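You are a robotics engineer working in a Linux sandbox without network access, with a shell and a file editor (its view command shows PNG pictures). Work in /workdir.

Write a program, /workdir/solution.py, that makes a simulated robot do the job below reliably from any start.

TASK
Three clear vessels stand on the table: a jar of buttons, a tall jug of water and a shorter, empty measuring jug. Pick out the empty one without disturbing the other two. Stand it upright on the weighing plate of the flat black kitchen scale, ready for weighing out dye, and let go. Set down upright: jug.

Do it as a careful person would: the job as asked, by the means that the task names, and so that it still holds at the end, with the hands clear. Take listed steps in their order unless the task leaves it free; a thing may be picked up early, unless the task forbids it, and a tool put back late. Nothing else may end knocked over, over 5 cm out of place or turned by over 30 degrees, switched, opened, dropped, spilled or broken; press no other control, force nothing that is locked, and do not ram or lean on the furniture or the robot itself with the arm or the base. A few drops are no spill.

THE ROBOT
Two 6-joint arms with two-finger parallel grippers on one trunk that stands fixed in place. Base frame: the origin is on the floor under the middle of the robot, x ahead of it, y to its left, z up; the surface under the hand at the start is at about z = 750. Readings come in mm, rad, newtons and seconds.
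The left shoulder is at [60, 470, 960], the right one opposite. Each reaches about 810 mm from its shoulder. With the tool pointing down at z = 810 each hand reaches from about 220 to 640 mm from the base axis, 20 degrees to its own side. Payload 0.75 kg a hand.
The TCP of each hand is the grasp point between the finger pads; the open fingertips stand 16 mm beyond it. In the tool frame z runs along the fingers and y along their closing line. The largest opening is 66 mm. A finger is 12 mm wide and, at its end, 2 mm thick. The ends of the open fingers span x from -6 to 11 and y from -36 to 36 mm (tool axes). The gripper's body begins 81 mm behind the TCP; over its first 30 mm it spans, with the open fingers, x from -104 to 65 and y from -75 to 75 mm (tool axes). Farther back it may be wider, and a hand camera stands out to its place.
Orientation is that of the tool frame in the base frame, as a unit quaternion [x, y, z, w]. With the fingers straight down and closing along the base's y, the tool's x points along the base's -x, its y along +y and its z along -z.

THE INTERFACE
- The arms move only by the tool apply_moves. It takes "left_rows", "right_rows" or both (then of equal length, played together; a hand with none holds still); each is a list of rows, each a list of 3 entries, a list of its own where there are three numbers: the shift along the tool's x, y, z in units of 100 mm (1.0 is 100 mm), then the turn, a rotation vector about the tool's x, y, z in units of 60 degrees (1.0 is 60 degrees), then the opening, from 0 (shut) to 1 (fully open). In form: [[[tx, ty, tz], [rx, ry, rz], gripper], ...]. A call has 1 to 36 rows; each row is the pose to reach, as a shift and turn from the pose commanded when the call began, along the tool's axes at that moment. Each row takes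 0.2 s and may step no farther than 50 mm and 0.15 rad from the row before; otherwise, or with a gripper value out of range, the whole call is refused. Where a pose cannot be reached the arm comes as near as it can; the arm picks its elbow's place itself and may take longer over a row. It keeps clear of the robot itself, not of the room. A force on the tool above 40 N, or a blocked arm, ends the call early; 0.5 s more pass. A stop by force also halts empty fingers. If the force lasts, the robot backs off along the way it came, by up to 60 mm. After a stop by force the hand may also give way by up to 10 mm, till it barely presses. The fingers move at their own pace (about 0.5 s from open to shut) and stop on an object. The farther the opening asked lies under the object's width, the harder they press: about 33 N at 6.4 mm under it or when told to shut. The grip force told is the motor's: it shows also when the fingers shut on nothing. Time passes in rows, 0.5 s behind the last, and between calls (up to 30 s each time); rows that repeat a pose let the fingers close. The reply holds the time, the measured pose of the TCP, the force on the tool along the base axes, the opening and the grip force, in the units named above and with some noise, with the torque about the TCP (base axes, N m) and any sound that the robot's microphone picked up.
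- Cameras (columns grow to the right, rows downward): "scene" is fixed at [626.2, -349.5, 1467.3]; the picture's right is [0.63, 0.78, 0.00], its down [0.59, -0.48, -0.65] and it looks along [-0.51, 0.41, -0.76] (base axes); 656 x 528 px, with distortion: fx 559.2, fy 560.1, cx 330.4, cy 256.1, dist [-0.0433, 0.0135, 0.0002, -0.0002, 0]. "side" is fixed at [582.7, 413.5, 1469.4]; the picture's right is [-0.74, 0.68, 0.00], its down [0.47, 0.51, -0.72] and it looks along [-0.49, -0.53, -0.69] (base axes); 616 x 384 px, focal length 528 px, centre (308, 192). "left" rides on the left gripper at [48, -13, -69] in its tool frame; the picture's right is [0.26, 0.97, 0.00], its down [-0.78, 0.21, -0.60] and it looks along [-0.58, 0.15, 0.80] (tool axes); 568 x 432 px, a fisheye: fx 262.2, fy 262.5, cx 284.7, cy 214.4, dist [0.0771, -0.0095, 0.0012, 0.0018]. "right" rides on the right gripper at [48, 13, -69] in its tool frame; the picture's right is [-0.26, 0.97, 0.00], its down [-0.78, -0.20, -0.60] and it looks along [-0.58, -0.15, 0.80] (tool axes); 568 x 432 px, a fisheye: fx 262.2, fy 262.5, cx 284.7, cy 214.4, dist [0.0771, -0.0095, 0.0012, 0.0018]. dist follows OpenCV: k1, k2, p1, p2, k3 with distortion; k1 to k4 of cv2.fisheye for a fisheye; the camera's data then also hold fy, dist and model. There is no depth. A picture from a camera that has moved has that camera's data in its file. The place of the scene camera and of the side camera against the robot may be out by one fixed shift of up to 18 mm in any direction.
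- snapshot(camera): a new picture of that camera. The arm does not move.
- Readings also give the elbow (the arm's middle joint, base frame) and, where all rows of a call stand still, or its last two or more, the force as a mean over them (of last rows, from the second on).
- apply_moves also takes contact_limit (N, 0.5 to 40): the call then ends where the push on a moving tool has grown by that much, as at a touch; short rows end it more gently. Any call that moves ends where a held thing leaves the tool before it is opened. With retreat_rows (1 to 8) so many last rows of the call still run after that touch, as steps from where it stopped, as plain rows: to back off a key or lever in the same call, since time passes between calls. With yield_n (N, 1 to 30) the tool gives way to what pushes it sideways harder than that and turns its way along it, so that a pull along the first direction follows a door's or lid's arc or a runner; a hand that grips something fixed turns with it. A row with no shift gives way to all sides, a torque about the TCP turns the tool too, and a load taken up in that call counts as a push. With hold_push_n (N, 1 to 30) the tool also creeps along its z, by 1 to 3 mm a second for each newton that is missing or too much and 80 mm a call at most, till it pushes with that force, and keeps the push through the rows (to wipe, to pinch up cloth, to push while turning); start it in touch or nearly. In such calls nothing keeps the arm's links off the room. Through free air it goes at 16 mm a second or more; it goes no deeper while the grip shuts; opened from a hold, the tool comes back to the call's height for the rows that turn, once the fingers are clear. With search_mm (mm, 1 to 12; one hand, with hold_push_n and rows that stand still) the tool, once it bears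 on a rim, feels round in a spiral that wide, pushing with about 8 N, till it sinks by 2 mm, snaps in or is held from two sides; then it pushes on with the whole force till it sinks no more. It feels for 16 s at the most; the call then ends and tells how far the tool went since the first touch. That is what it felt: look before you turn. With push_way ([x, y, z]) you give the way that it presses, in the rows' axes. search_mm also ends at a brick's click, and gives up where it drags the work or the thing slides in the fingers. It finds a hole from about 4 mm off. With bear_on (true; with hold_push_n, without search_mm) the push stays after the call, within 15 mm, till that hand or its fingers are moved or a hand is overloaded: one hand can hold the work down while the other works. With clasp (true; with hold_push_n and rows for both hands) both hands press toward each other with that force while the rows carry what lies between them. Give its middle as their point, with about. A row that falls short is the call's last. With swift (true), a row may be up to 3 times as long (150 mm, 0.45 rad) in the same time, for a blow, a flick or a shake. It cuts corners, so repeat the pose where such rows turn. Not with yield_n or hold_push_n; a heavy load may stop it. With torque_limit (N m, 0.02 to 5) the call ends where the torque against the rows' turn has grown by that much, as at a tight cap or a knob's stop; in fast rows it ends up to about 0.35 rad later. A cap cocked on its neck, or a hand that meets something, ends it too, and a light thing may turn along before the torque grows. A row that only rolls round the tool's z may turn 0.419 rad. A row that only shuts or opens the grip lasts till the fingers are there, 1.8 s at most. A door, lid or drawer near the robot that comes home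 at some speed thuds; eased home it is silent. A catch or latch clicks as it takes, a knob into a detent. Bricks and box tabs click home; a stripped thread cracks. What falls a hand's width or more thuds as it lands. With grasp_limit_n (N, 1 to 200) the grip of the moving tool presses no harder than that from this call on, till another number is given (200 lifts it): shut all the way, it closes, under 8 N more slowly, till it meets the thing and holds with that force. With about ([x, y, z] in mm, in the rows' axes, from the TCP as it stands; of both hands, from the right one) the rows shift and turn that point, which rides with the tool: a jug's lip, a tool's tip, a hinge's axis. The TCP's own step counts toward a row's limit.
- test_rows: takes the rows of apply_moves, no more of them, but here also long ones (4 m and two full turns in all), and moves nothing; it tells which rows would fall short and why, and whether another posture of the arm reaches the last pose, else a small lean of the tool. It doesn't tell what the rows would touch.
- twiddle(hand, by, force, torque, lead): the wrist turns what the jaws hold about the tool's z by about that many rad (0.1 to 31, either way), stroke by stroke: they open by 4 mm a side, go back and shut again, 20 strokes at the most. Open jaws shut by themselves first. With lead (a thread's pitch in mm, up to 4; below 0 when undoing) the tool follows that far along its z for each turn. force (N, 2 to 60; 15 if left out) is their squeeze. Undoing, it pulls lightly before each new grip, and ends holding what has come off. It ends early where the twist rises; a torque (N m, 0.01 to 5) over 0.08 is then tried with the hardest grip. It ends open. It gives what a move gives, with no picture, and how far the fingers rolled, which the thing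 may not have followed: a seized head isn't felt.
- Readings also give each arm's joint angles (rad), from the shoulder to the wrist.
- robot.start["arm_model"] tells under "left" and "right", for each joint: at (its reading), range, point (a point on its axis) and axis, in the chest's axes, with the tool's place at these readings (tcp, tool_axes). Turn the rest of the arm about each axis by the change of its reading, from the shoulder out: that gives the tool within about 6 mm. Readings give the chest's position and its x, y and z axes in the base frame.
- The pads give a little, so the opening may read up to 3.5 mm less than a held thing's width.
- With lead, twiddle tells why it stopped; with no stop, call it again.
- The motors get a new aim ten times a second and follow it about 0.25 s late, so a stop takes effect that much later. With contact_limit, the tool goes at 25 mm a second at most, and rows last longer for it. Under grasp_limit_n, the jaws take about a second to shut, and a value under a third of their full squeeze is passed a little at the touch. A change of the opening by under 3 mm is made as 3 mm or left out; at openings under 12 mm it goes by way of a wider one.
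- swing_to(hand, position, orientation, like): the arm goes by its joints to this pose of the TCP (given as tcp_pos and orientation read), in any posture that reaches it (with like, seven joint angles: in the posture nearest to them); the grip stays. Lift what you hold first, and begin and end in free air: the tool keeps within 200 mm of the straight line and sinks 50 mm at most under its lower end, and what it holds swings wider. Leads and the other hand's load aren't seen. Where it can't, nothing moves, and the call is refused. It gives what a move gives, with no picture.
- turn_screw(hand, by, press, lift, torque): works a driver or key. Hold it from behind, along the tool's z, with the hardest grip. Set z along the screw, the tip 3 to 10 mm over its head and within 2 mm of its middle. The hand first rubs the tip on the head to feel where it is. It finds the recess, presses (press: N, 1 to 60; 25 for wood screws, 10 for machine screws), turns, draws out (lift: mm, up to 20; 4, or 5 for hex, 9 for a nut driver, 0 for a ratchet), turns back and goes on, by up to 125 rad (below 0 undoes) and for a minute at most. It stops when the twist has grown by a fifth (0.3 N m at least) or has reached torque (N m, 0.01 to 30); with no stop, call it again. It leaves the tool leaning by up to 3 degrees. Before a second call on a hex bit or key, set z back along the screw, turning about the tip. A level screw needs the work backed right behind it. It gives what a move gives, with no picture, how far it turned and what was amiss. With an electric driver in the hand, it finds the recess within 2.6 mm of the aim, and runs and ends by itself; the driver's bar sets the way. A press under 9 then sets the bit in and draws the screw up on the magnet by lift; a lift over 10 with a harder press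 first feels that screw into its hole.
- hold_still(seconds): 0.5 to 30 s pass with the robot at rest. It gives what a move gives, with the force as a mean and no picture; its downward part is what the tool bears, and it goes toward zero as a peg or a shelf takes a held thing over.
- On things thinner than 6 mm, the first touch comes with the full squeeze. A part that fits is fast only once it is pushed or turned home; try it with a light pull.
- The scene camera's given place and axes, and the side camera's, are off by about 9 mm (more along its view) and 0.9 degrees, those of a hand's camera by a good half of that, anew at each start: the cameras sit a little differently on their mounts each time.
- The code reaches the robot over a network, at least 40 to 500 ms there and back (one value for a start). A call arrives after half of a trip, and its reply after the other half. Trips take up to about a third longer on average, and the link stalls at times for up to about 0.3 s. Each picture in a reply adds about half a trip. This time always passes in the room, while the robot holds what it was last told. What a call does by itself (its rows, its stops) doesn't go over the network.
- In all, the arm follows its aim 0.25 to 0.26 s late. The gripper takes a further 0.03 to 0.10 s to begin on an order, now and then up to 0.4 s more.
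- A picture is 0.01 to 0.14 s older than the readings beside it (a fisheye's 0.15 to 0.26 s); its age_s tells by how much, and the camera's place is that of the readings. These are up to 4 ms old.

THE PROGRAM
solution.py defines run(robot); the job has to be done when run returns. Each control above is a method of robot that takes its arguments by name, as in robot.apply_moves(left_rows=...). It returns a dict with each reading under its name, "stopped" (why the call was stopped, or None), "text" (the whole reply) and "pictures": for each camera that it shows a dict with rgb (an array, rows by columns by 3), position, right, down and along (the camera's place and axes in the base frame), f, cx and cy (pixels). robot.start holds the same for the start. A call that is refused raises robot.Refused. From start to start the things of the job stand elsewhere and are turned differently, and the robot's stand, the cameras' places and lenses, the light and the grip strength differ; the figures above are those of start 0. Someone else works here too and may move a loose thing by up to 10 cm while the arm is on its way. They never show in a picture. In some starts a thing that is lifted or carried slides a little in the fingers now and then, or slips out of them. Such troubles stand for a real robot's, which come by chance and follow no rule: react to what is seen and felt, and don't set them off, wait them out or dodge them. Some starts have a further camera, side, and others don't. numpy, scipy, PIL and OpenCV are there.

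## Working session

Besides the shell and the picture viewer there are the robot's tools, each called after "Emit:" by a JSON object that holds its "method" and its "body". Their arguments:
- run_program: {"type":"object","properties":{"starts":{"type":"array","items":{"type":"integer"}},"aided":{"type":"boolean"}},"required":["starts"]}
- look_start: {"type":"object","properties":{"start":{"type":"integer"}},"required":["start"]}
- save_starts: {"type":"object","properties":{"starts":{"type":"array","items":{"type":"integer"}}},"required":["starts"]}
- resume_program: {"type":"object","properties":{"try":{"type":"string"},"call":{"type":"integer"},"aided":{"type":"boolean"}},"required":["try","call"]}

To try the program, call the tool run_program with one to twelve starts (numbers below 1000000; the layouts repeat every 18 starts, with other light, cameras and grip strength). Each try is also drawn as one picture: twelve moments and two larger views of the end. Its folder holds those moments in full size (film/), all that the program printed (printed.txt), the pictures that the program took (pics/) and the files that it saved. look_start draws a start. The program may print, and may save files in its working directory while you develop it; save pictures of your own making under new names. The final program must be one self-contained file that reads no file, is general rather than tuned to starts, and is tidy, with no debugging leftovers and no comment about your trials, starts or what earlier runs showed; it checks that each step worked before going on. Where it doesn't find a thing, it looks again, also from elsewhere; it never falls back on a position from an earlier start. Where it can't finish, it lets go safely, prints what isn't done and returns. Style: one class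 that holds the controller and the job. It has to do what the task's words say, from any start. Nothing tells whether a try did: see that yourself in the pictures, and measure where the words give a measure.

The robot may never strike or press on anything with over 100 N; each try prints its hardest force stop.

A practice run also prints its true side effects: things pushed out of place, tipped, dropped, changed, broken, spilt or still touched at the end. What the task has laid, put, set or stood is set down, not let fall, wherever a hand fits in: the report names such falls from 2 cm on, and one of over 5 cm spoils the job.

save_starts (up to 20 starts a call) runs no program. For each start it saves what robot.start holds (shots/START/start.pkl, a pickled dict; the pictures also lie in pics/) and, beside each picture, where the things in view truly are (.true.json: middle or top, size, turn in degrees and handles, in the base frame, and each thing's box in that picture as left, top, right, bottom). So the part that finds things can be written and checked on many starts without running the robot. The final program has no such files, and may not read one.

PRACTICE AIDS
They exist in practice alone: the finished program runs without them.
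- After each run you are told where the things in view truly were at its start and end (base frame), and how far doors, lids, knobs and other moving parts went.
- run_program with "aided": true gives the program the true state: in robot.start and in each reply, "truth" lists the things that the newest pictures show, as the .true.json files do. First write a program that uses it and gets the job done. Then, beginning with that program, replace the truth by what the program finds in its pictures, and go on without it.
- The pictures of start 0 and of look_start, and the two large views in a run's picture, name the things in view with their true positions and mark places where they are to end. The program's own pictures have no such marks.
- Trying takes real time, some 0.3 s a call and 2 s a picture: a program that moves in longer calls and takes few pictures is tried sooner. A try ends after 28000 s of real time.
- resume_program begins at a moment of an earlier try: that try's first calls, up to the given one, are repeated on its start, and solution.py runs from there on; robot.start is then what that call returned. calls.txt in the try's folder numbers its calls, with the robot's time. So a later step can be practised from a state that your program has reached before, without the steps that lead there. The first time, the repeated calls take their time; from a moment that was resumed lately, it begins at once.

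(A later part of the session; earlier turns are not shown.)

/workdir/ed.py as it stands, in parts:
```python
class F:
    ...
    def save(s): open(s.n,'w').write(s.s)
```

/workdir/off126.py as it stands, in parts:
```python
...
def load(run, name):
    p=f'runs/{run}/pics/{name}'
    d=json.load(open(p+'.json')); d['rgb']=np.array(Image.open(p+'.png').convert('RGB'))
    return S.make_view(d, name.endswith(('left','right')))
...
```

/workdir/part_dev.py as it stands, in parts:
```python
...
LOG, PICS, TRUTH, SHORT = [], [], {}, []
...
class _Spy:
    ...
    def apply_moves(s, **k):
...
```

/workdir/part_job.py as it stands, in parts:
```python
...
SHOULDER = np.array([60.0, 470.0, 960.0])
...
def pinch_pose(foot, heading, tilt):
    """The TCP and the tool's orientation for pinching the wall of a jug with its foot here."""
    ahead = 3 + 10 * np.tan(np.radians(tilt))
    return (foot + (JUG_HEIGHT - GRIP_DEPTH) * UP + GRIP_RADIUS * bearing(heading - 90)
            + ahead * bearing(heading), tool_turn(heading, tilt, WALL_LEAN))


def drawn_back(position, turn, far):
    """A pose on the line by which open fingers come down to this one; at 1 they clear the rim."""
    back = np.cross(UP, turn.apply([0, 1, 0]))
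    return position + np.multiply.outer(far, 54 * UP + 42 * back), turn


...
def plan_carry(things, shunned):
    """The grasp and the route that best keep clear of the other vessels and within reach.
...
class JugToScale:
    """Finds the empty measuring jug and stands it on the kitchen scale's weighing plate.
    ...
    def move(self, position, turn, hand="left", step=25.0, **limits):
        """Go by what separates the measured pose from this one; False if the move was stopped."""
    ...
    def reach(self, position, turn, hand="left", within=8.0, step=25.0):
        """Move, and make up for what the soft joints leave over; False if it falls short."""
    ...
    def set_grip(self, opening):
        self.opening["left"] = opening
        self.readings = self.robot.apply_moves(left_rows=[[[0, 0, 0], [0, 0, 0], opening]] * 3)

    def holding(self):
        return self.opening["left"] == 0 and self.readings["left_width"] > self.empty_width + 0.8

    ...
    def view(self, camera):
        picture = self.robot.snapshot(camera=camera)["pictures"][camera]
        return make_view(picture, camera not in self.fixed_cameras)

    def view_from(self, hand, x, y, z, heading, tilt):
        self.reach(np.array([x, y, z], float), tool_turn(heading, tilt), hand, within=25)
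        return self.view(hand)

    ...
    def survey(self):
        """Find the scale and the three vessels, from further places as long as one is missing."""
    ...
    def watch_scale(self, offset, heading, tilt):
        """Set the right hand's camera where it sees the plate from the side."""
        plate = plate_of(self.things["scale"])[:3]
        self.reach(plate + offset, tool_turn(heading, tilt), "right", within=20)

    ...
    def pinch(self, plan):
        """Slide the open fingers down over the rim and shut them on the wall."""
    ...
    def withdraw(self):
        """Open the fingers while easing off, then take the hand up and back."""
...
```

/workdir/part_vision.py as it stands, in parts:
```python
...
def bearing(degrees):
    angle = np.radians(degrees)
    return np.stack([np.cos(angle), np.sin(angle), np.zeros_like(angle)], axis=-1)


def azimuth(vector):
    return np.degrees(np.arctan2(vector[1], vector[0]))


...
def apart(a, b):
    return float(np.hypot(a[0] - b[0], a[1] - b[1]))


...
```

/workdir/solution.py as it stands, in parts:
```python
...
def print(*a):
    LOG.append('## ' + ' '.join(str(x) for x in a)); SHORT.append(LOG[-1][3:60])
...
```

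Emit:
{"method": "run_program", "body": {"starts": [216,217,218,219,220,221], "aided": true}}

```text
start 216: the program ran to its end; ended at 193 s after 113 calls; force stops 0; side effects: none; picture: runs/020_start216/film.png
truly, at the start (base frame, mm): dye jug middle [281.0, 172.0, 822.0], turned -177.0 degrees; kitchen scale pan top [338.0, -140.0, 768.0], turned -90.0 degrees; lid middle [340.0, 40.0, 917.0], turned -90.0 degrees; button jar middle [340.0, 40.0, 832.0], turned -90.0 degrees; kitchen scale middle [320.0, -140.0, 759.0], turned -90.0 degrees; button middle [328.0, 61.0, 757.0], turned 100.0 degrees; button middle [316.0, 40.0, 757.0], turned 150.0 degrees; button middle [352.0, 61.0, 757.0], turned 50.0 degrees; kitchen scale tare button middle [234.0, -195.0, 769.0], slid to -0.0 (shut 0.0, open 2.0); button middle [340.0, 40.0, 757.0], turned 0.0 degrees; button middle [328.0, 19.0, 757.0], turned -160.0 degrees; button middle [364.0, 40.0, 757.0], turned -60.0 degrees; button middle [352.0, 19.0, 757.0], turned -110.0 degrees; row counter reset key middle [459.0, 180.0, 771.0], slid to -0.0 (shut 0.0, open 2.0); row counter count key middle [459.0, 214.0, 771.0], slid to -0.0 (shut 0.0, open 2.0); row counter middle [470.0, 200.0, 759.0], turned -90.0 degrees
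truly, at the end (base frame, mm): dye jug middle [322.0, -149.0, 840.0], turned -176.0 degrees; kitchen scale pan top [338.0, -140.0, 768.0], turned -90.0 degrees; lid middle [340.0, 40.0, 917.0], turned -90.0 degrees; warp beam middle [533.0, -238.0, 764.0], turned to -0.0 degrees (shut 0.0, open -14.0); grooved heddle bar middle [633.0, -262.0, 781.0], turned 166.0 degrees; button jar middle [340.0, 40.0, 832.0], turned -90.0 degrees; water jug middle [364.0, 420.0, 855.0], turned 0.0 degrees; kitchen scale middle [320.0, -140.0, 759.0], turned -90.0 degrees; warp thread middle [676.0, -306.0, 773.0]; warp thread middle [677.0, -300.0, 773.0]; warp thread middle [678.0, -296.0, 773.0]; warp thread middle [680.0, -290.0, 773.0]; warp thread middle [681.0, -285.0, 773.0]; warp thread middle [679.0, -312.0, 773.0]; warp thread middle [683.0, -280.0, 773.0]; warp thread middle [684.0, -275.0, 773.0]
truly, parts that move: kitchen scale tare button slides from 0 (shut) to 2 (open) mm: -0 at the start, -0 to -0 on the way, -0 at the end; row counter reset key slides from 0 (shut) to 2 (open) mm: -0 at the start, -0 to -0 on the way, -0 at the end; row counter count key slides from 0 (shut) to 2 (open) mm: -0 at the start, -0 to -0 on the way, -0 at the end; warp beam wing nut turns from 0 (shut) to 180 (open) degrees: 0 at the start, 0 to 0 on the way, 0 at the end; warp beam turns from 0 (shut) to -14 (open) degrees: -0 at the start, -0 to -0 on the way, -0 at the end
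DROP open at [456. -26. 961.] JUG [503.7 -26.7 750. ] y-113 t0 / Setback: the jug slipped out of the fingers. / Setback: the fingers did not get down over the rim. / DROP open at [ 286. -169.  937.] JUG [ 360.3 -146.7  817. ] y-171 t5 / Done: the empty jug stands on the weighing plate.

start 217: the program ran to its end; ended at 564 s after 163 calls; force stops 0; side effects: none; picture: runs/020_start217/film.png
truly, at the start (base frame, mm): dye jug middle [288.0, 178.0, 822.0], turned -83.0 degrees; kitchen scale pan top [338.0, -190.0, 768.0], turned -90.0 degrees; lid middle [340.0, -10.0, 917.0], turned -90.0 degrees; button jar middle [340.0, -10.0, 832.0], turned -90.0 degrees; kitchen scale middle [320.0, -190.0, 759.0], turned -90.0 degrees; button middle [328.0, -31.0, 757.0], turned -160.0 degrees; button middle [352.0, -31.0, 757.0], turned -110.0 degrees; button middle [340.0, -10.0, 757.0], turned 0.0 degrees; button middle [316.0, -10.0, 757.0], turned 150.0 degrees; button middle [364.0, -10.0, 757.0], turned -60.0 degrees; button middle [328.0, 11.0, 757.0], turned 100.0 degrees; button middle [352.0, 11.0, 757.0], turned 50.0 degrees; kitchen scale tare button middle [234.0, -245.0, 769.0], slid to -0.0 (shut 0.0, open 2.0); warp beam wing nut middle [576.0, -119.0, 764.0], turned to 0.0 degrees (shut 0.0, open 180.0); water jug middle [364.0, 370.0, 855.0], turned 0.0 degrees; row counter reset key middle [459.0, 130.0, 771.0], slid to -0.0 (shut 0.0, open 2.0)
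truly, at the end (base frame, mm): dye jug middle [471.0, -88.0, 830.0], turned -25.0 degrees; kitchen scale pan top [338.0, -190.0, 768.0], turned -90.0 degrees; lid middle [340.0, -10.0, 917.0], turned -90.0 degrees; warp beam middle [533.0, -288.0, 764.0], turned to -0.0 degrees (shut 0.0, open -14.0); kitchen scale middle [320.0, -190.0, 759.0], turned -90.0 degrees; button jar middle [340.0, -10.0, 832.0], turned -90.0 degrees; kitchen scale tare button middle [234.0, -245.0, 769.0], slid to -0.0 (shut 0.0, open 2.0); row counter reset key middle [459.0, 130.0, 771.0], slid to -0.0 (shut 0.0, open 2.0); row counter count key middle [459.0, 164.0, 771.0], slid to -0.0 (shut 0.0, open 2.0); grooved heddle bar middle [633.0, -312.0, 781.0], turned 166.0 degrees; row counter middle [470.0, 150.0, 759.0], turned -90.0 degrees; water jug middle [364.0, 370.0, 855.0], turned 0.0 degrees; button middle [352.0, 11.0, 757.0], turned 50.0 degrees; button middle [328.0, 11.0, 757.0], turned 100.0 degrees; button middle [365.0, -10.0, 757.0], turned -60.0 degrees; button middle [340.0, -10.0, 757.0], turned 0.0 degrees
truly, parts that move: kitchen scale tare button slides from 0 (shut) to 2 (open) mm: -0 at the start, -0 to -0 on the way, -0 at the end; warp beam wing nut turns from 0 (shut) to 180 (open) degrees: 0 at the start, 0 to 0 on the way, 0 at the end; row counter reset key slides from 0 (shut) to 2 (open) mm: -0 at the start, -0 to -0 on the way, -0 at the end; warp beam turns from 0 (shut) to -14 (open) degrees: -0 at the start, -0 to -0 on the way, -0 at the end; row counter count key slides from 0 (shut) to 2 (open) mm: -0 at the start, -0 to -0 on the way, -0 at the end
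DROP open at [447.  42. 964.] JUG [451.   34.6 750. ] y-70 t0 / Setback: the jug slipped out of the fingers. / DROP open at [441. -99. 961.] JUG [457.9 -81.9 758. ] y-25 t14 / Setback: the jug slipped out of the fingers. / Setback: not seen standing: pitcher. / Setback: the jug can't be taken without touching another  / Setback: not seen standing: pitcher. / Setback: not seen standing: pitcher. / Setback: not seen standing: pitcher. / Not done: the empty jug is not seen standing on the weigh

start 218: the program ran to its end; ended at 493 s after 166 calls; force stops 0; side effects: dye jug tipped; dye jug was dropped, not set down; picture: runs/020_start218/film.png
truly, at the start (base frame, mm): dye jug middle [283.0, 213.0, 822.0], turned 45.0 degrees; kitchen scale pan top [338.0, -140.0, 768.0], turned -90.0 degrees; lid middle [340.0, 40.0, 917.0], turned -90.0 degrees; button jar middle [340.0, 40.0, 832.0], turned -90.0 degrees; kitchen scale middle [320.0, -140.0, 759.0], turned -90.0 degrees; button middle [352.0, 19.0, 757.0], turned -110.0 degrees; button middle [328.0, 19.0, 757.0], turned -160.0 degrees; kitchen scale tare button middle [234.0, -195.0, 769.0], slid to -0.0 (shut 0.0, open 2.0); button middle [340.0, 40.0, 757.0], turned 0.0 degrees; button middle [364.0, 40.0, 757.0], turned -60.0 degrees; button middle [316.0, 40.0, 757.0], turned 150.0 degrees; button middle [352.0, 61.0, 757.0], turned 50.0 degrees; button middle [328.0, 61.0, 757.0], turned 100.0 degrees; row counter reset key middle [459.0, 180.0, 771.0], slid to -0.0 (shut 0.0, open 2.0); row counter count key middle [459.0, 214.0, 771.0], slid to -0.0 (shut 0.0, open 2.0); row counter middle [470.0, 200.0, 759.0], turned -90.0 degrees
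truly, at the end (base frame, mm): dye jug middle [572.0, -67.0, 820.0], turned 98.0 degrees; kitchen scale pan top [338.0, -140.0, 768.0], turned -90.0 degrees; lid middle [340.0, 40.0, 917.0], turned -90.0 degrees; button jar middle [340.0, 40.0, 832.0], turned -90.0 degrees; warp beam middle [533.0, -238.0, 764.0], turned to -0.0 degrees (shut 0.0, open -14.0); kitchen scale middle [320.0, -140.0, 759.0], turned -90.0 degrees; kitchen scale tare button middle [234.0, -195.0, 769.0], slid to -0.0 (shut 0.0, open 2.0); row counter reset key middle [459.0, 180.0, 771.0], slid to -0.0 (shut 0.0, open 2.0); row counter count key middle [459.0, 214.0, 771.0], slid to -0.0 (shut 0.0, open 2.0); grooved heddle bar middle [635.0, -263.0, 781.0], turned 165.0 degrees; button middle [352.0, 61.0, 757.0], turned 50.0 degrees; button middle [364.0, 40.0, 757.0], turned -60.0 degrees; button middle [328.0, 61.0, 757.0], turned 100.0 degrees; button middle [340.0, 40.0, 757.0], turned 0.0 degrees; row counter middle [470.0, 200.0, 759.0], turned -90.0 degrees; button middle [352.0, 19.0, 757.0], turned -110.0 degrees
truly, parts that move: kitchen scale tare button slides from 0 (shut) to 2 (open) mm: -0 at the start, -0 to -0 on the way, -0 at the end; row counter reset key slides from 0 (shut) to 2 (open) mm: -0 at the start, -0 to -0 on the way, -0 at the end; row counter count key slides from 0 (shut) to 2 (open) mm: -0 at the start, -0 to -0 on the way, -0 at the end; warp beam wing nut turns from 0 (shut) to 180 (open) degrees: 0 at the start, 0 to 0 on the way, 0 at the end; warp beam turns from 0 (shut) to -14 (open) degrees: -0 at the start, -0 to -0 on the way, -0 at the end
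DROP weak at [462.  17. 964.] JUG [584.2  54.  750. ] y75 t0 / Setback: the jug slipped out of the fingers. / Setback: the jug is not seen where it stood. / DROP weak at [408. -98. 986.] JUG [574.  -81.4 748. ] y98 t86 / Setback: the jug slipped out of the fingers. / Setback: the jug is not seen where it stood. / Setback: not seen standing: pitcher. / Setback: the jug can't be taken without touching another  / Setback: not seen standing: pitcher. / Not done: the empty jug is not seen standing on the weigh

start 219: the program ran to its end; ended at 613 s after 163 calls; force stops 0; side effects: none; picture: runs/020_start219/film.png
truly, at the start (base frame, mm): dye jug middle [267.0, 163.0, 822.0], turned 21.0 degrees; kitchen scale pan top [338.0, -190.0, 768.0], turned -90.0 degrees; lid middle [340.0, -10.0, 917.0], turned -90.0 degrees; button jar middle [340.0, -10.0, 832.0], turned -90.0 degrees; kitchen scale middle [320.0, -190.0, 759.0], turned -90.0 degrees; row counter reset key middle [459.0, 130.0, 771.0], slid to -0.0 (shut 0.0, open 2.0); row counter count key middle [459.0, 164.0, 771.0], slid to -0.0 (shut 0.0, open 2.0); kitchen scale tare button middle [234.0, -245.0, 769.0], slid to -0.0 (shut 0.0, open 2.0); button middle [328.0, 11.0, 757.0], turned 100.0 degrees; button middle [352.0, 11.0, 757.0], turned 50.0 degrees; water jug middle [364.0, 370.0, 855.0], turned 0.0 degrees; row counter middle [470.0, 150.0, 759.0], turned -90.0 degrees; button middle [315.0, -10.0, 757.0], turned 150.0 degrees; button middle [340.0, -10.0, 757.0], turned 0.0 degrees; button middle [364.0, -10.0, 757.0], turned -60.0 degrees; button middle [352.0, -31.0, 757.0], turned -110.0 degrees
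truly, at the end (base frame, mm): dye jug middle [428.0, 83.0, 833.0], turned -31.0 degrees; kitchen scale pan top [338.0, -190.0, 768.0], turned -90.0 degrees; lid middle [340.0, -10.0, 917.0], turned -90.0 degrees; warp beam middle [533.0, -288.0, 764.0], turned to -0.0 degrees (shut 0.0, open -14.0); kitchen scale middle [320.0, -190.0, 759.0], turned -90.0 degrees; button jar middle [340.0, -10.0, 832.0], turned -90.0 degrees; kitchen scale tare button middle [234.0, -245.0, 769.0], slid to -0.0 (shut 0.0, open 2.0); row counter reset key middle [460.0, 130.0, 771.0], slid to 0.2 (shut 0.0, open 2.0); row counter count key middle [460.0, 164.0, 771.0], slid to -0.0 (shut 0.0, open 2.0); grooved heddle bar middle [633.0, -313.0, 781.0], turned 166.0 degrees; row counter middle [471.0, 150.0, 759.0], turned -90.0 degrees; water jug middle [364.0, 370.0, 855.0], turned 0.0 degrees; button middle [352.0, 11.0, 757.0], turned 50.0 degrees; button middle [328.0, 11.0, 757.0], turned 100.0 degrees; button middle [365.0, -10.0, 757.0], turned -60.0 degrees; button middle [340.0, -10.0, 757.0], turned 0.0 degrees
truly, parts that move: row counter reset key slides from 0 (shut) to 2 (open) mm: -0 at the start, -0 to 0.2 on the way, 0.2 at the end; row counter count key slides from 0 (shut) to 2 (open) mm: -0 at the start, -0 to -0 on the way, -0 at the end; kitchen scale tare button slides from 0 (shut) to 2 (open) mm: -0 at the start, -0 to -0 on the way, -0 at the end; warp beam turns from 0 (shut) to -14 (open) degrees: -0 at the start, -0 to -0 on the way, -0 at the end; warp beam wing nut turns from 0 (shut) to 180 (open) degrees: 0 at the start, 0 to 0 on the way, 0 at the end
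DROP weak at [425.  76. 975.] JUG [415.6  90.5 761. ] y-31 t16 / Setback: the jug slipped out of the fingers. / Setback: not seen standing: pitcher. / Setback: not seen standing: pitcher. / Setback: not seen standing: pitcher. / Setback: not seen standing: pitcher. / Setback: not seen standing: pitcher. / Setback: not seen standing: pitcher. / Not done: the empty jug is not seen standing on the weigh

start 220: the program ran to its end; ended at 461 s after 142 calls; force stops 0; side effects: dye jug tipped; dye jug was dropped, not set down; picture: runs/020_start220/film.png
truly, at the start (base frame, mm): dye jug middle [327.0, 241.0, 822.0], turned -139.0 degrees; kitchen scale pan top [338.0, -140.0, 768.0], turned -90.0 degrees; lid middle [340.0, 40.0, 917.0], turned -90.0 degrees; button jar middle [340.0, 40.0, 832.0], turned -90.0 degrees; kitchen scale middle [320.0, -140.0, 759.0], turned -90.0 degrees; button middle [328.0, 61.0, 757.0], turned 100.0 degrees; button middle [352.0, 61.0, 757.0], turned 50.0 degrees; button middle [328.0, 19.0, 757.0], turned -160.0 degrees; row counter reset key middle [459.0, 180.0, 771.0], slid to -0.0 (shut 0.0, open 2.0); row counter count key middle [459.0, 214.0, 771.0], slid to -0.0 (shut 0.0, open 2.0); button middle [352.0, 19.0, 757.0], turned -110.0 degrees; button middle [316.0, 40.0, 757.0], turned 150.0 degrees; button middle [340.0, 40.0, 757.0], turned 0.0 degrees; kitchen scale tare button middle [234.0, -195.0, 769.0], slid to -0.0 (shut 0.0, open 2.0); button middle [365.0, 40.0, 757.0], turned -60.0 degrees; row counter middle [470.0, 200.0, 759.0], turned -90.0 degrees
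truly, at the end (base frame, mm): dye jug middle [527.0, 16.0, 801.0], turned -151.0 degrees; kitchen scale pan top [338.0, -140.0, 768.0], turned -90.0 degrees; lid middle [340.0, 40.0, 917.0], turned -90.0 degrees; warp beam middle [533.0, -238.0, 764.0], turned to -0.0 degrees (shut 0.0, open -14.0); kitchen scale tare button middle [234.0, -195.0, 769.0], slid to -0.0 (shut 0.0, open 2.0); kitchen scale middle [320.0, -140.0, 759.0], turned -90.0 degrees; grooved heddle bar middle [633.0, -263.0, 781.0], turned 166.0 degrees; button jar middle [340.0, 40.0, 832.0], turned -90.0 degrees; water jug middle [364.0, 420.0, 855.0], turned 0.0 degrees; warp thread middle [676.0, -306.0, 773.0]; warp thread middle [677.0, -300.0, 773.0]; warp thread middle [678.0, -296.0, 773.0]; warp thread middle [679.0, -312.0, 773.0]; warp thread middle [680.0, -290.0, 773.0]; warp thread middle [682.0, -319.0, 773.0]; warp thread middle [681.0, -285.0, 773.0]
truly, parts that move: row counter reset key slides from 0 (shut) to 2 (open) mm: -0 at the start, -0 to -0 on the way, -0 at the end; row counter count key slides from 0 (shut) to 2 (open) mm: -0 at the start, -0 to -0 on the way, -0 at the end; kitchen scale tare button slides from 0 (shut) to 2 (open) mm: -0 at the start, -0 to -0 on the way, -0 at the end; warp beam wing nut turns from 0 (shut) to 180 (open) degrees: 0 at the start, 0 to 0 on the way, 0 at the end; warp beam turns from 0 (shut) to -14 (open) degrees: -0 at the start, -0 to -0 on the way, -0 at the end
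Setback: the fingers did not get down over the rim. / Setback: the jug is not seen where it stood. / DROP open at [414. 118. 960.] JUG [539.7  23.  729. ] y-151 t86 / Setback: the jug slipped out of the fingers. / Setback: the jug can't be taken without touching another  / Setback: the jug is not seen where it stood. / Setback: the jug can't be taken without touching another  / Not done: the empty jug is not seen standing on the weigh

start 221: the program ran to its end; ended at 542 s after 169 calls; force stops 0; side effects: dye jug tipped; picture: runs/020_start221/film.png
truly, at the start (base frame, mm): dye jug middle [360.0, 277.0, 822.0], turned 10.0 degrees; kitchen scale pan top [388.0, -90.0, 768.0], turned -90.0 degrees; lid middle [390.0, 90.0, 917.0], turned -90.0 degrees; kitchen scale middle [370.0, -90.0, 759.0], turned -90.0 degrees; button jar middle [390.0, 90.0, 832.0], turned -90.0 degrees; kitchen scale tare button middle [284.0, -145.0, 769.0], slid to -0.0 (shut 0.0, open 2.0); button middle [378.0, 69.0, 757.0], turned -160.0 degrees; button middle [402.0, 69.0, 757.0], turned -110.0 degrees; button middle [366.0, 90.0, 757.0], turned 150.0 degrees; button middle [390.0, 90.0, 757.0], turned 0.0 degrees; button middle [414.0, 90.0, 757.0], turned -60.0 degrees; button middle [378.0, 111.0, 757.0], turned 100.0 degrees; button middle [402.0, 111.0, 757.0], turned 50.0 degrees; row counter count key middle [509.0, 264.0, 771.0], slid to -0.0 (shut 0.0, open 2.0); row counter reset key middle [509.0, 230.0, 771.0], slid to -0.0 (shut 0.0, open 2.0); water jug middle [414.0, 470.0, 855.0], turned 0.0 degrees
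truly, at the end (base frame, mm): dye jug middle [537.0, 43.0, 798.0], turned 1.0 degrees; kitchen scale pan top [388.0, -90.0, 768.0], turned -90.0 degrees; lid middle [390.0, 90.0, 917.0], turned -90.0 degrees; button jar middle [390.0, 90.0, 832.0], turned -90.0 degrees; warp beam middle [583.0, -188.0, 764.0], turned to -0.0 degrees (shut 0.0, open -14.0); kitchen scale middle [370.0, -90.0, 759.0], turned -90.0 degrees; kitchen scale tare button middle [284.0, -145.0, 769.0], slid to -0.0 (shut 0.0, open 2.0); grooved heddle bar middle [683.0, -212.0, 781.0], turned 166.0 degrees; button middle [402.0, 111.0, 757.0], turned 50.0 degrees; button middle [378.0, 111.0, 757.0], turned 100.0 degrees; button middle [390.0, 90.0, 757.0], turned 0.0 degrees; button middle [414.0, 90.0, 757.0], turned -60.0 degrees; button middle [366.0, 90.0, 757.0], turned 150.0 degrees; button middle [402.0, 69.0, 757.0], turned -110.0 degrees; button middle [378.0, 69.0, 757.0], turned -160.0 degrees; row counter reset key middle [510.0, 234.0, 771.0], slid to -0.0 (shut 0.0, open 2.0)
truly, parts that move: kitchen scale tare button slides from 0 (shut) to 2 (open) mm: -0 at the start, -0 to -0 on the way, -0 at the end; row counter count key slides from 0 (shut) to 2 (open) mm: -0 at the start, -0 to -0 on the way, -0 at the end; row counter reset key slides from 0 (shut) to 2 (open) mm: -0 at the start, -0 to -0 on the way, -0 at the end; warp beam turns from 0 (shut) to -14 (open) degrees: -0 at the start, -0 to -0 on the way, -0 at the end; warp beam wing nut turns from 0 (shut) to 180 (open) degrees: 0 at the start, 0 to 0 on the way, 0 at the end
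DROP open at [358. 223. 965.] JUG [345.2 259.5 750. ] y18 t0 / Setback: the jug slipped out of the fingers. / DROP open at [495. 143. 947.] JUG [522.5  42.7 726. ] y1 t86 / Setback: the jug slipped out of the fingers. / Setback: not seen standing: pitcher. / Setback: not seen standing: pitcher. / Setback: not seen standing: pitcher. / Setback: not seen standing: pitcher. / Setback: not seen standing: pitcher. / Not done: the empty jug is not seen standing on the weigh
```

```bash
cd /workdir && cp solution_v24.py solution.py && cat > tum_show.py <<'E'
import pickle, sys, numpy as np
from PIL import Image, ImageDraw
rows=[]
for s in (217,218,219,220,221):
    P=pickle.load(open(f'runs/020_start{s}/log.pkl','rb'))
    L=open(f'runs/020_start{s}/log.txt').read().split('\n')
    k=max(i for i,l in enumerate(L) if l.startswith('DROP'))
    idx=[int(l.split()[1]) for l in L[k:] if l.startswith('   pic')][:5]
    print(s, idx, [P[i][0] for i in idx], [t for t in P[idx[1]][1]['truth'] if t['name']=='dye jug'] or [t for t in P[idx[3]][1]['truth'] if t['name']=='dye jug'])
    row=Image.new('RGB',(4*480,366))
    for j,i in enumerate(idx[1:]):
        im=Image.fromarray(P[i][1]['pictures'][P[i][0]]['rgb']); im=im.resize((480,int(480*im.height/im.width)))
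        ImageDraw.Draw(im).text((4,4),f'{s} {P[i][0]}',fill='cyan'); row.paste(im,(j*480,0))
    rows.append(row)
out=Image.new('RGB',(1920,366*5))
for i,r in enumerate(rows): out.paste(r,(0,366*i))
out.save('tum.png')
E
python tum_show.py
```

```text
217 [18, 19, 20, 21, 22] ['left', 'left', 'right', 'scene', 'side'] [{'name': 'dye jug', 'centre': [471.0, -88.0, 830.0], 'size': [173.0, 120.0, 145.0], 'yaw': -25.0, 'tilt': 14, 'foot_top_z': [736.0, 924.0], 'handles': [[545.0, -121.0, 826.0]]}]
218 [24, 25, 26, 27, 28] ['left', 'left', 'right', 'scene', 'side'] [{'name': 'dye jug', 'centre': [572.0, -67.0, 820.0], 'size': [173.0, 120.0, 145.0], 'yaw': 98.0, 'tilt': 86, 'foot_top_z': [711.0, 930.0], 'handles': [[572.0, -13.0, 760.0]]}]
219 [9, 10, 11, 12, 13] ['left', 'left', 'right', 'scene', 'side'] [{'name': 'dye jug', 'centre': [428.0, 83.0, 833.0], 'size': [173.0, 120.0, 145.0], 'yaw': -31.0, 'tilt': 16, 'foot_top_z': [746.0, 920.0], 'handles': [[496.0, 40.0, 839.0]]}]
220 [25, 26, 27, 28, 29] ['left', 'left', 'right', 'scene', 'side'] [{'name': 'dye jug', 'centre': [527.0, 16.0, 801.0], 'size': [173.0, 120.0, 145.0], 'yaw': -151.0, 'tilt': 86, 'foot_top_z': [721.0, 881.0], 'handles': [[461.0, -29.0, 786.0]]}]
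221 [18, 19, 20, 21, 22] ['left', 'left', 'right', 'scene', 'side'] [{'name': 'dye jug', 'centre': [537.0, 43.0, 798.0], 'size': [173.0, 120.0, 145.0], 'yaw': 1.0, 'tilt': 86, 'foot_top_z': [701.0, 896.0], 'handles': [[609.0, 37.0, 763.0]]}]
```

View /workdir/tum.png

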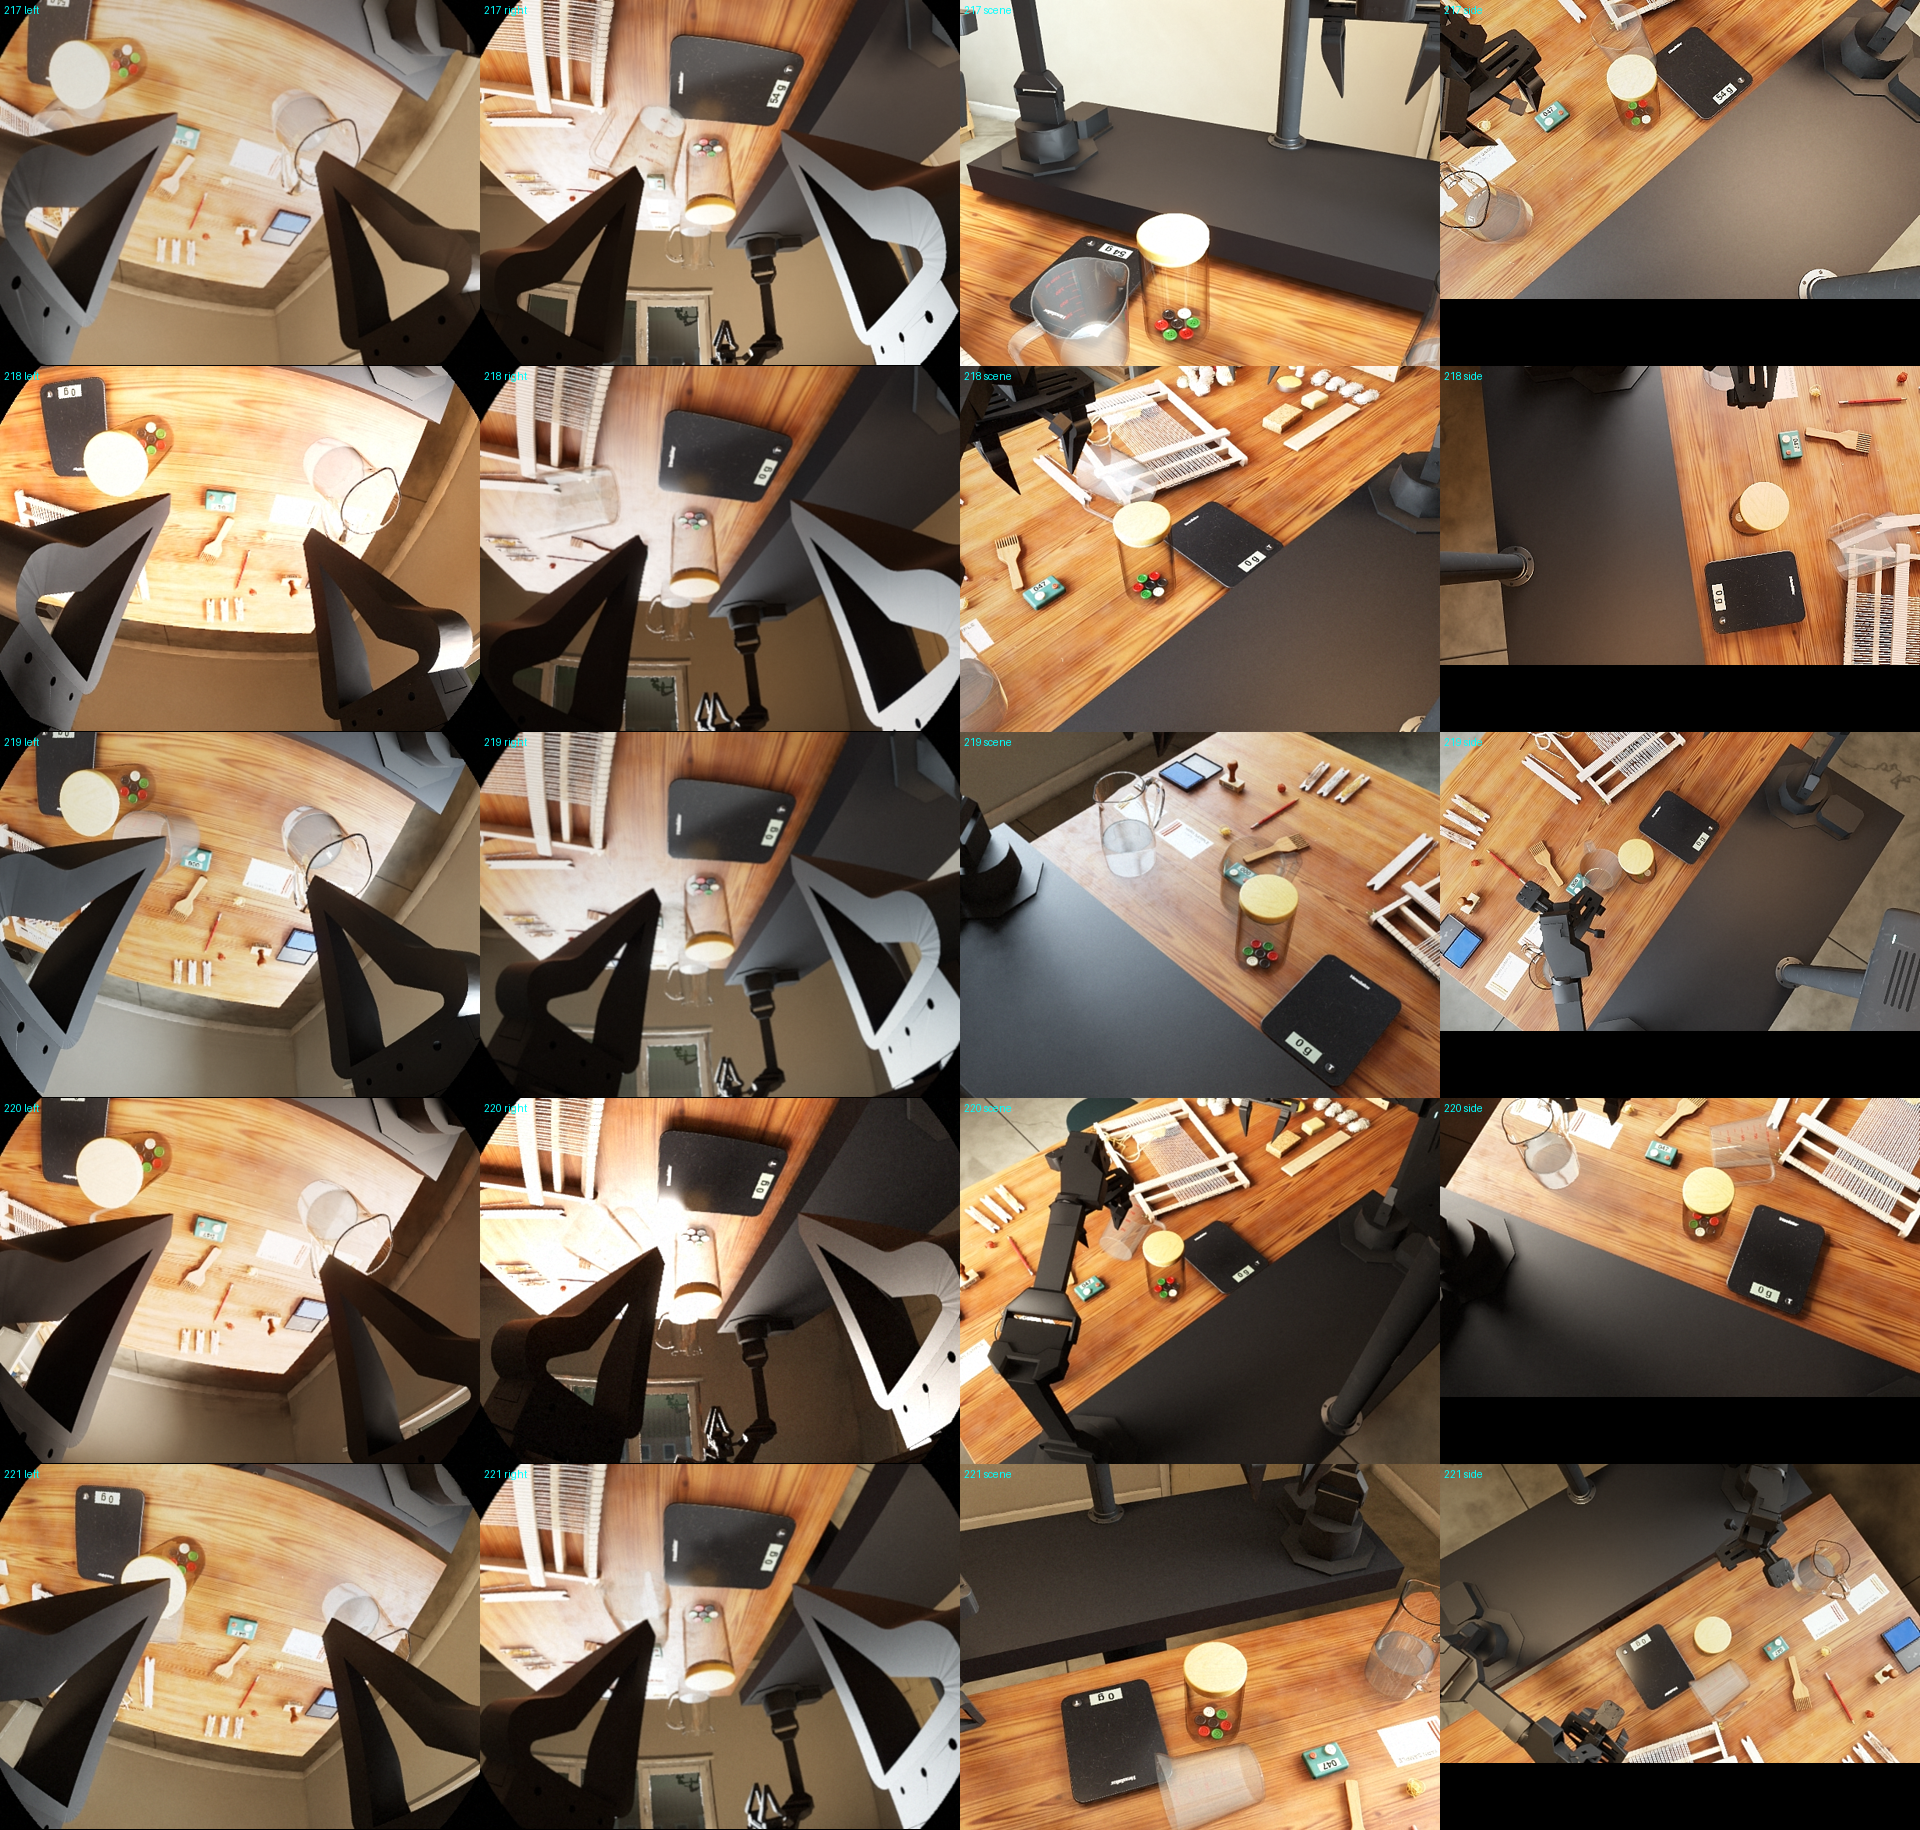

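```bash
cd /workdir && cat > part_collect.py <<'E'

# ======== practice harness: drop the jug till it lands askew, then take pictures ========
import random as _random, os as _os
_rng = _random.Random(_os.urandom(8))
def lookouts_over(place):
    short = np.clip(apart(place, SHOULDER) - 330, 0, 250)
    return [(*(place - short * bearing(heading))[:2], 1110, heading, short / 8)
            for heading in azimuth(place - SHOULDER) + np.array([-25, 25])]
def _true(name, back):
    t = TRUTH[name]; return np.r_[(np.array(t['centre']) - back * bearing(t['yaw']))[:2], 750, 0, 0, t['yaw']]
def run(robot):
    spy = _Spy(robot); J = JugToScale(spy); out = []
    try:
        J.set_grip(0.0); J.empty_width = J.readings['left_width']; J.set_grip(1.0); J.survey()
        for n in range(5):
            J.things['jug'] = _true('dye jug', 14.5)
            plan = plan_carry(J.things, [])
            if plan is None: out.append('noplan'); break
            J.watch_scale(*J.WATCH_POSTS[0])
            for far in (2.2, 1.35):
                J.view('scene'); J.view('right'); J.view('left'); J.things['jug'] = _true('dye jug', 14.5)
                J.reach(*drawn_back(*pinch_pose(J.things['jug'][:3], plan.headings[0], plan.tilt), far), within=12)
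            try: J.pinch(plan)
            except RuntimeError as e: out.append(str(e)); J.withdraw(); continue
            poses = [pinch_pose(*stop, plan.tilt) for stop in zip(plan.feet, plan.headings)]
            k = min(_rng.choice([0, 0, 0, 1, 1, 2]), len(poses) - 1)
            for pose in poses[:k]: J.reach(*pose, within=14, step=15)
            if k == 0: J.move(*poses[0], step=15)
            J.move(*poses[k], step=15, grasp_limit_n=1)
            J.readings = spy.apply_moves(left_rows=[[[0, 0, 0], [0, 0, 0], 0]] * 8); how = 'weak'
            if J.holding(): J.readings = spy.apply_moves(left_rows=[[[0, 0, 0], [0, 0, 0], 0.25]] * 4); how = 'open'
            J.readings = spy.apply_moves(left_rows=[[[0, 0, 0], [0, 0, 0], 0]] * 4, grasp_limit_n=200)
            lost = J.pose()[0]
            J.withdraw()
            for c in ('scene', 'right', 'left'): J.view(c)
            out.append(f"{how} k{k} lift {plan.feet[0, 2] - 750:.0f} at {lost.round()} -> {TRUTH['dye jug']['centre']} t{TRUTH['dye jug']['tilt']}")
            if TRUTH['dye jug']['tilt'] > 5:
                LOG.append('DROP'); first = len(PICS)
                for place in J.LOOKOUTS[0][:2]: J.view_from('left', *place)
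                for c in ('right', *J.fixed_cameras): J.view(c)
                for place in lookouts_over(lost): J.view_from('left', *place)
                pickle.dump(dict(lost=lost, pics=[(c, o['pictures'][c]) for c, o, *_ in PICS[first:]], truth=TRUTH['dye jug'], things=J.things), open('fallen.pkl', 'wb'))
                break
    finally:
        open('log.txt', 'w').write('\n'.join(LOG) + '\n'); builtins.print(' / '.join(out))
E
cat part_vision.py part_job.py part_dev.py part_collect.py > solution.py; python -c "import solution"
```

```text
(no output)
```

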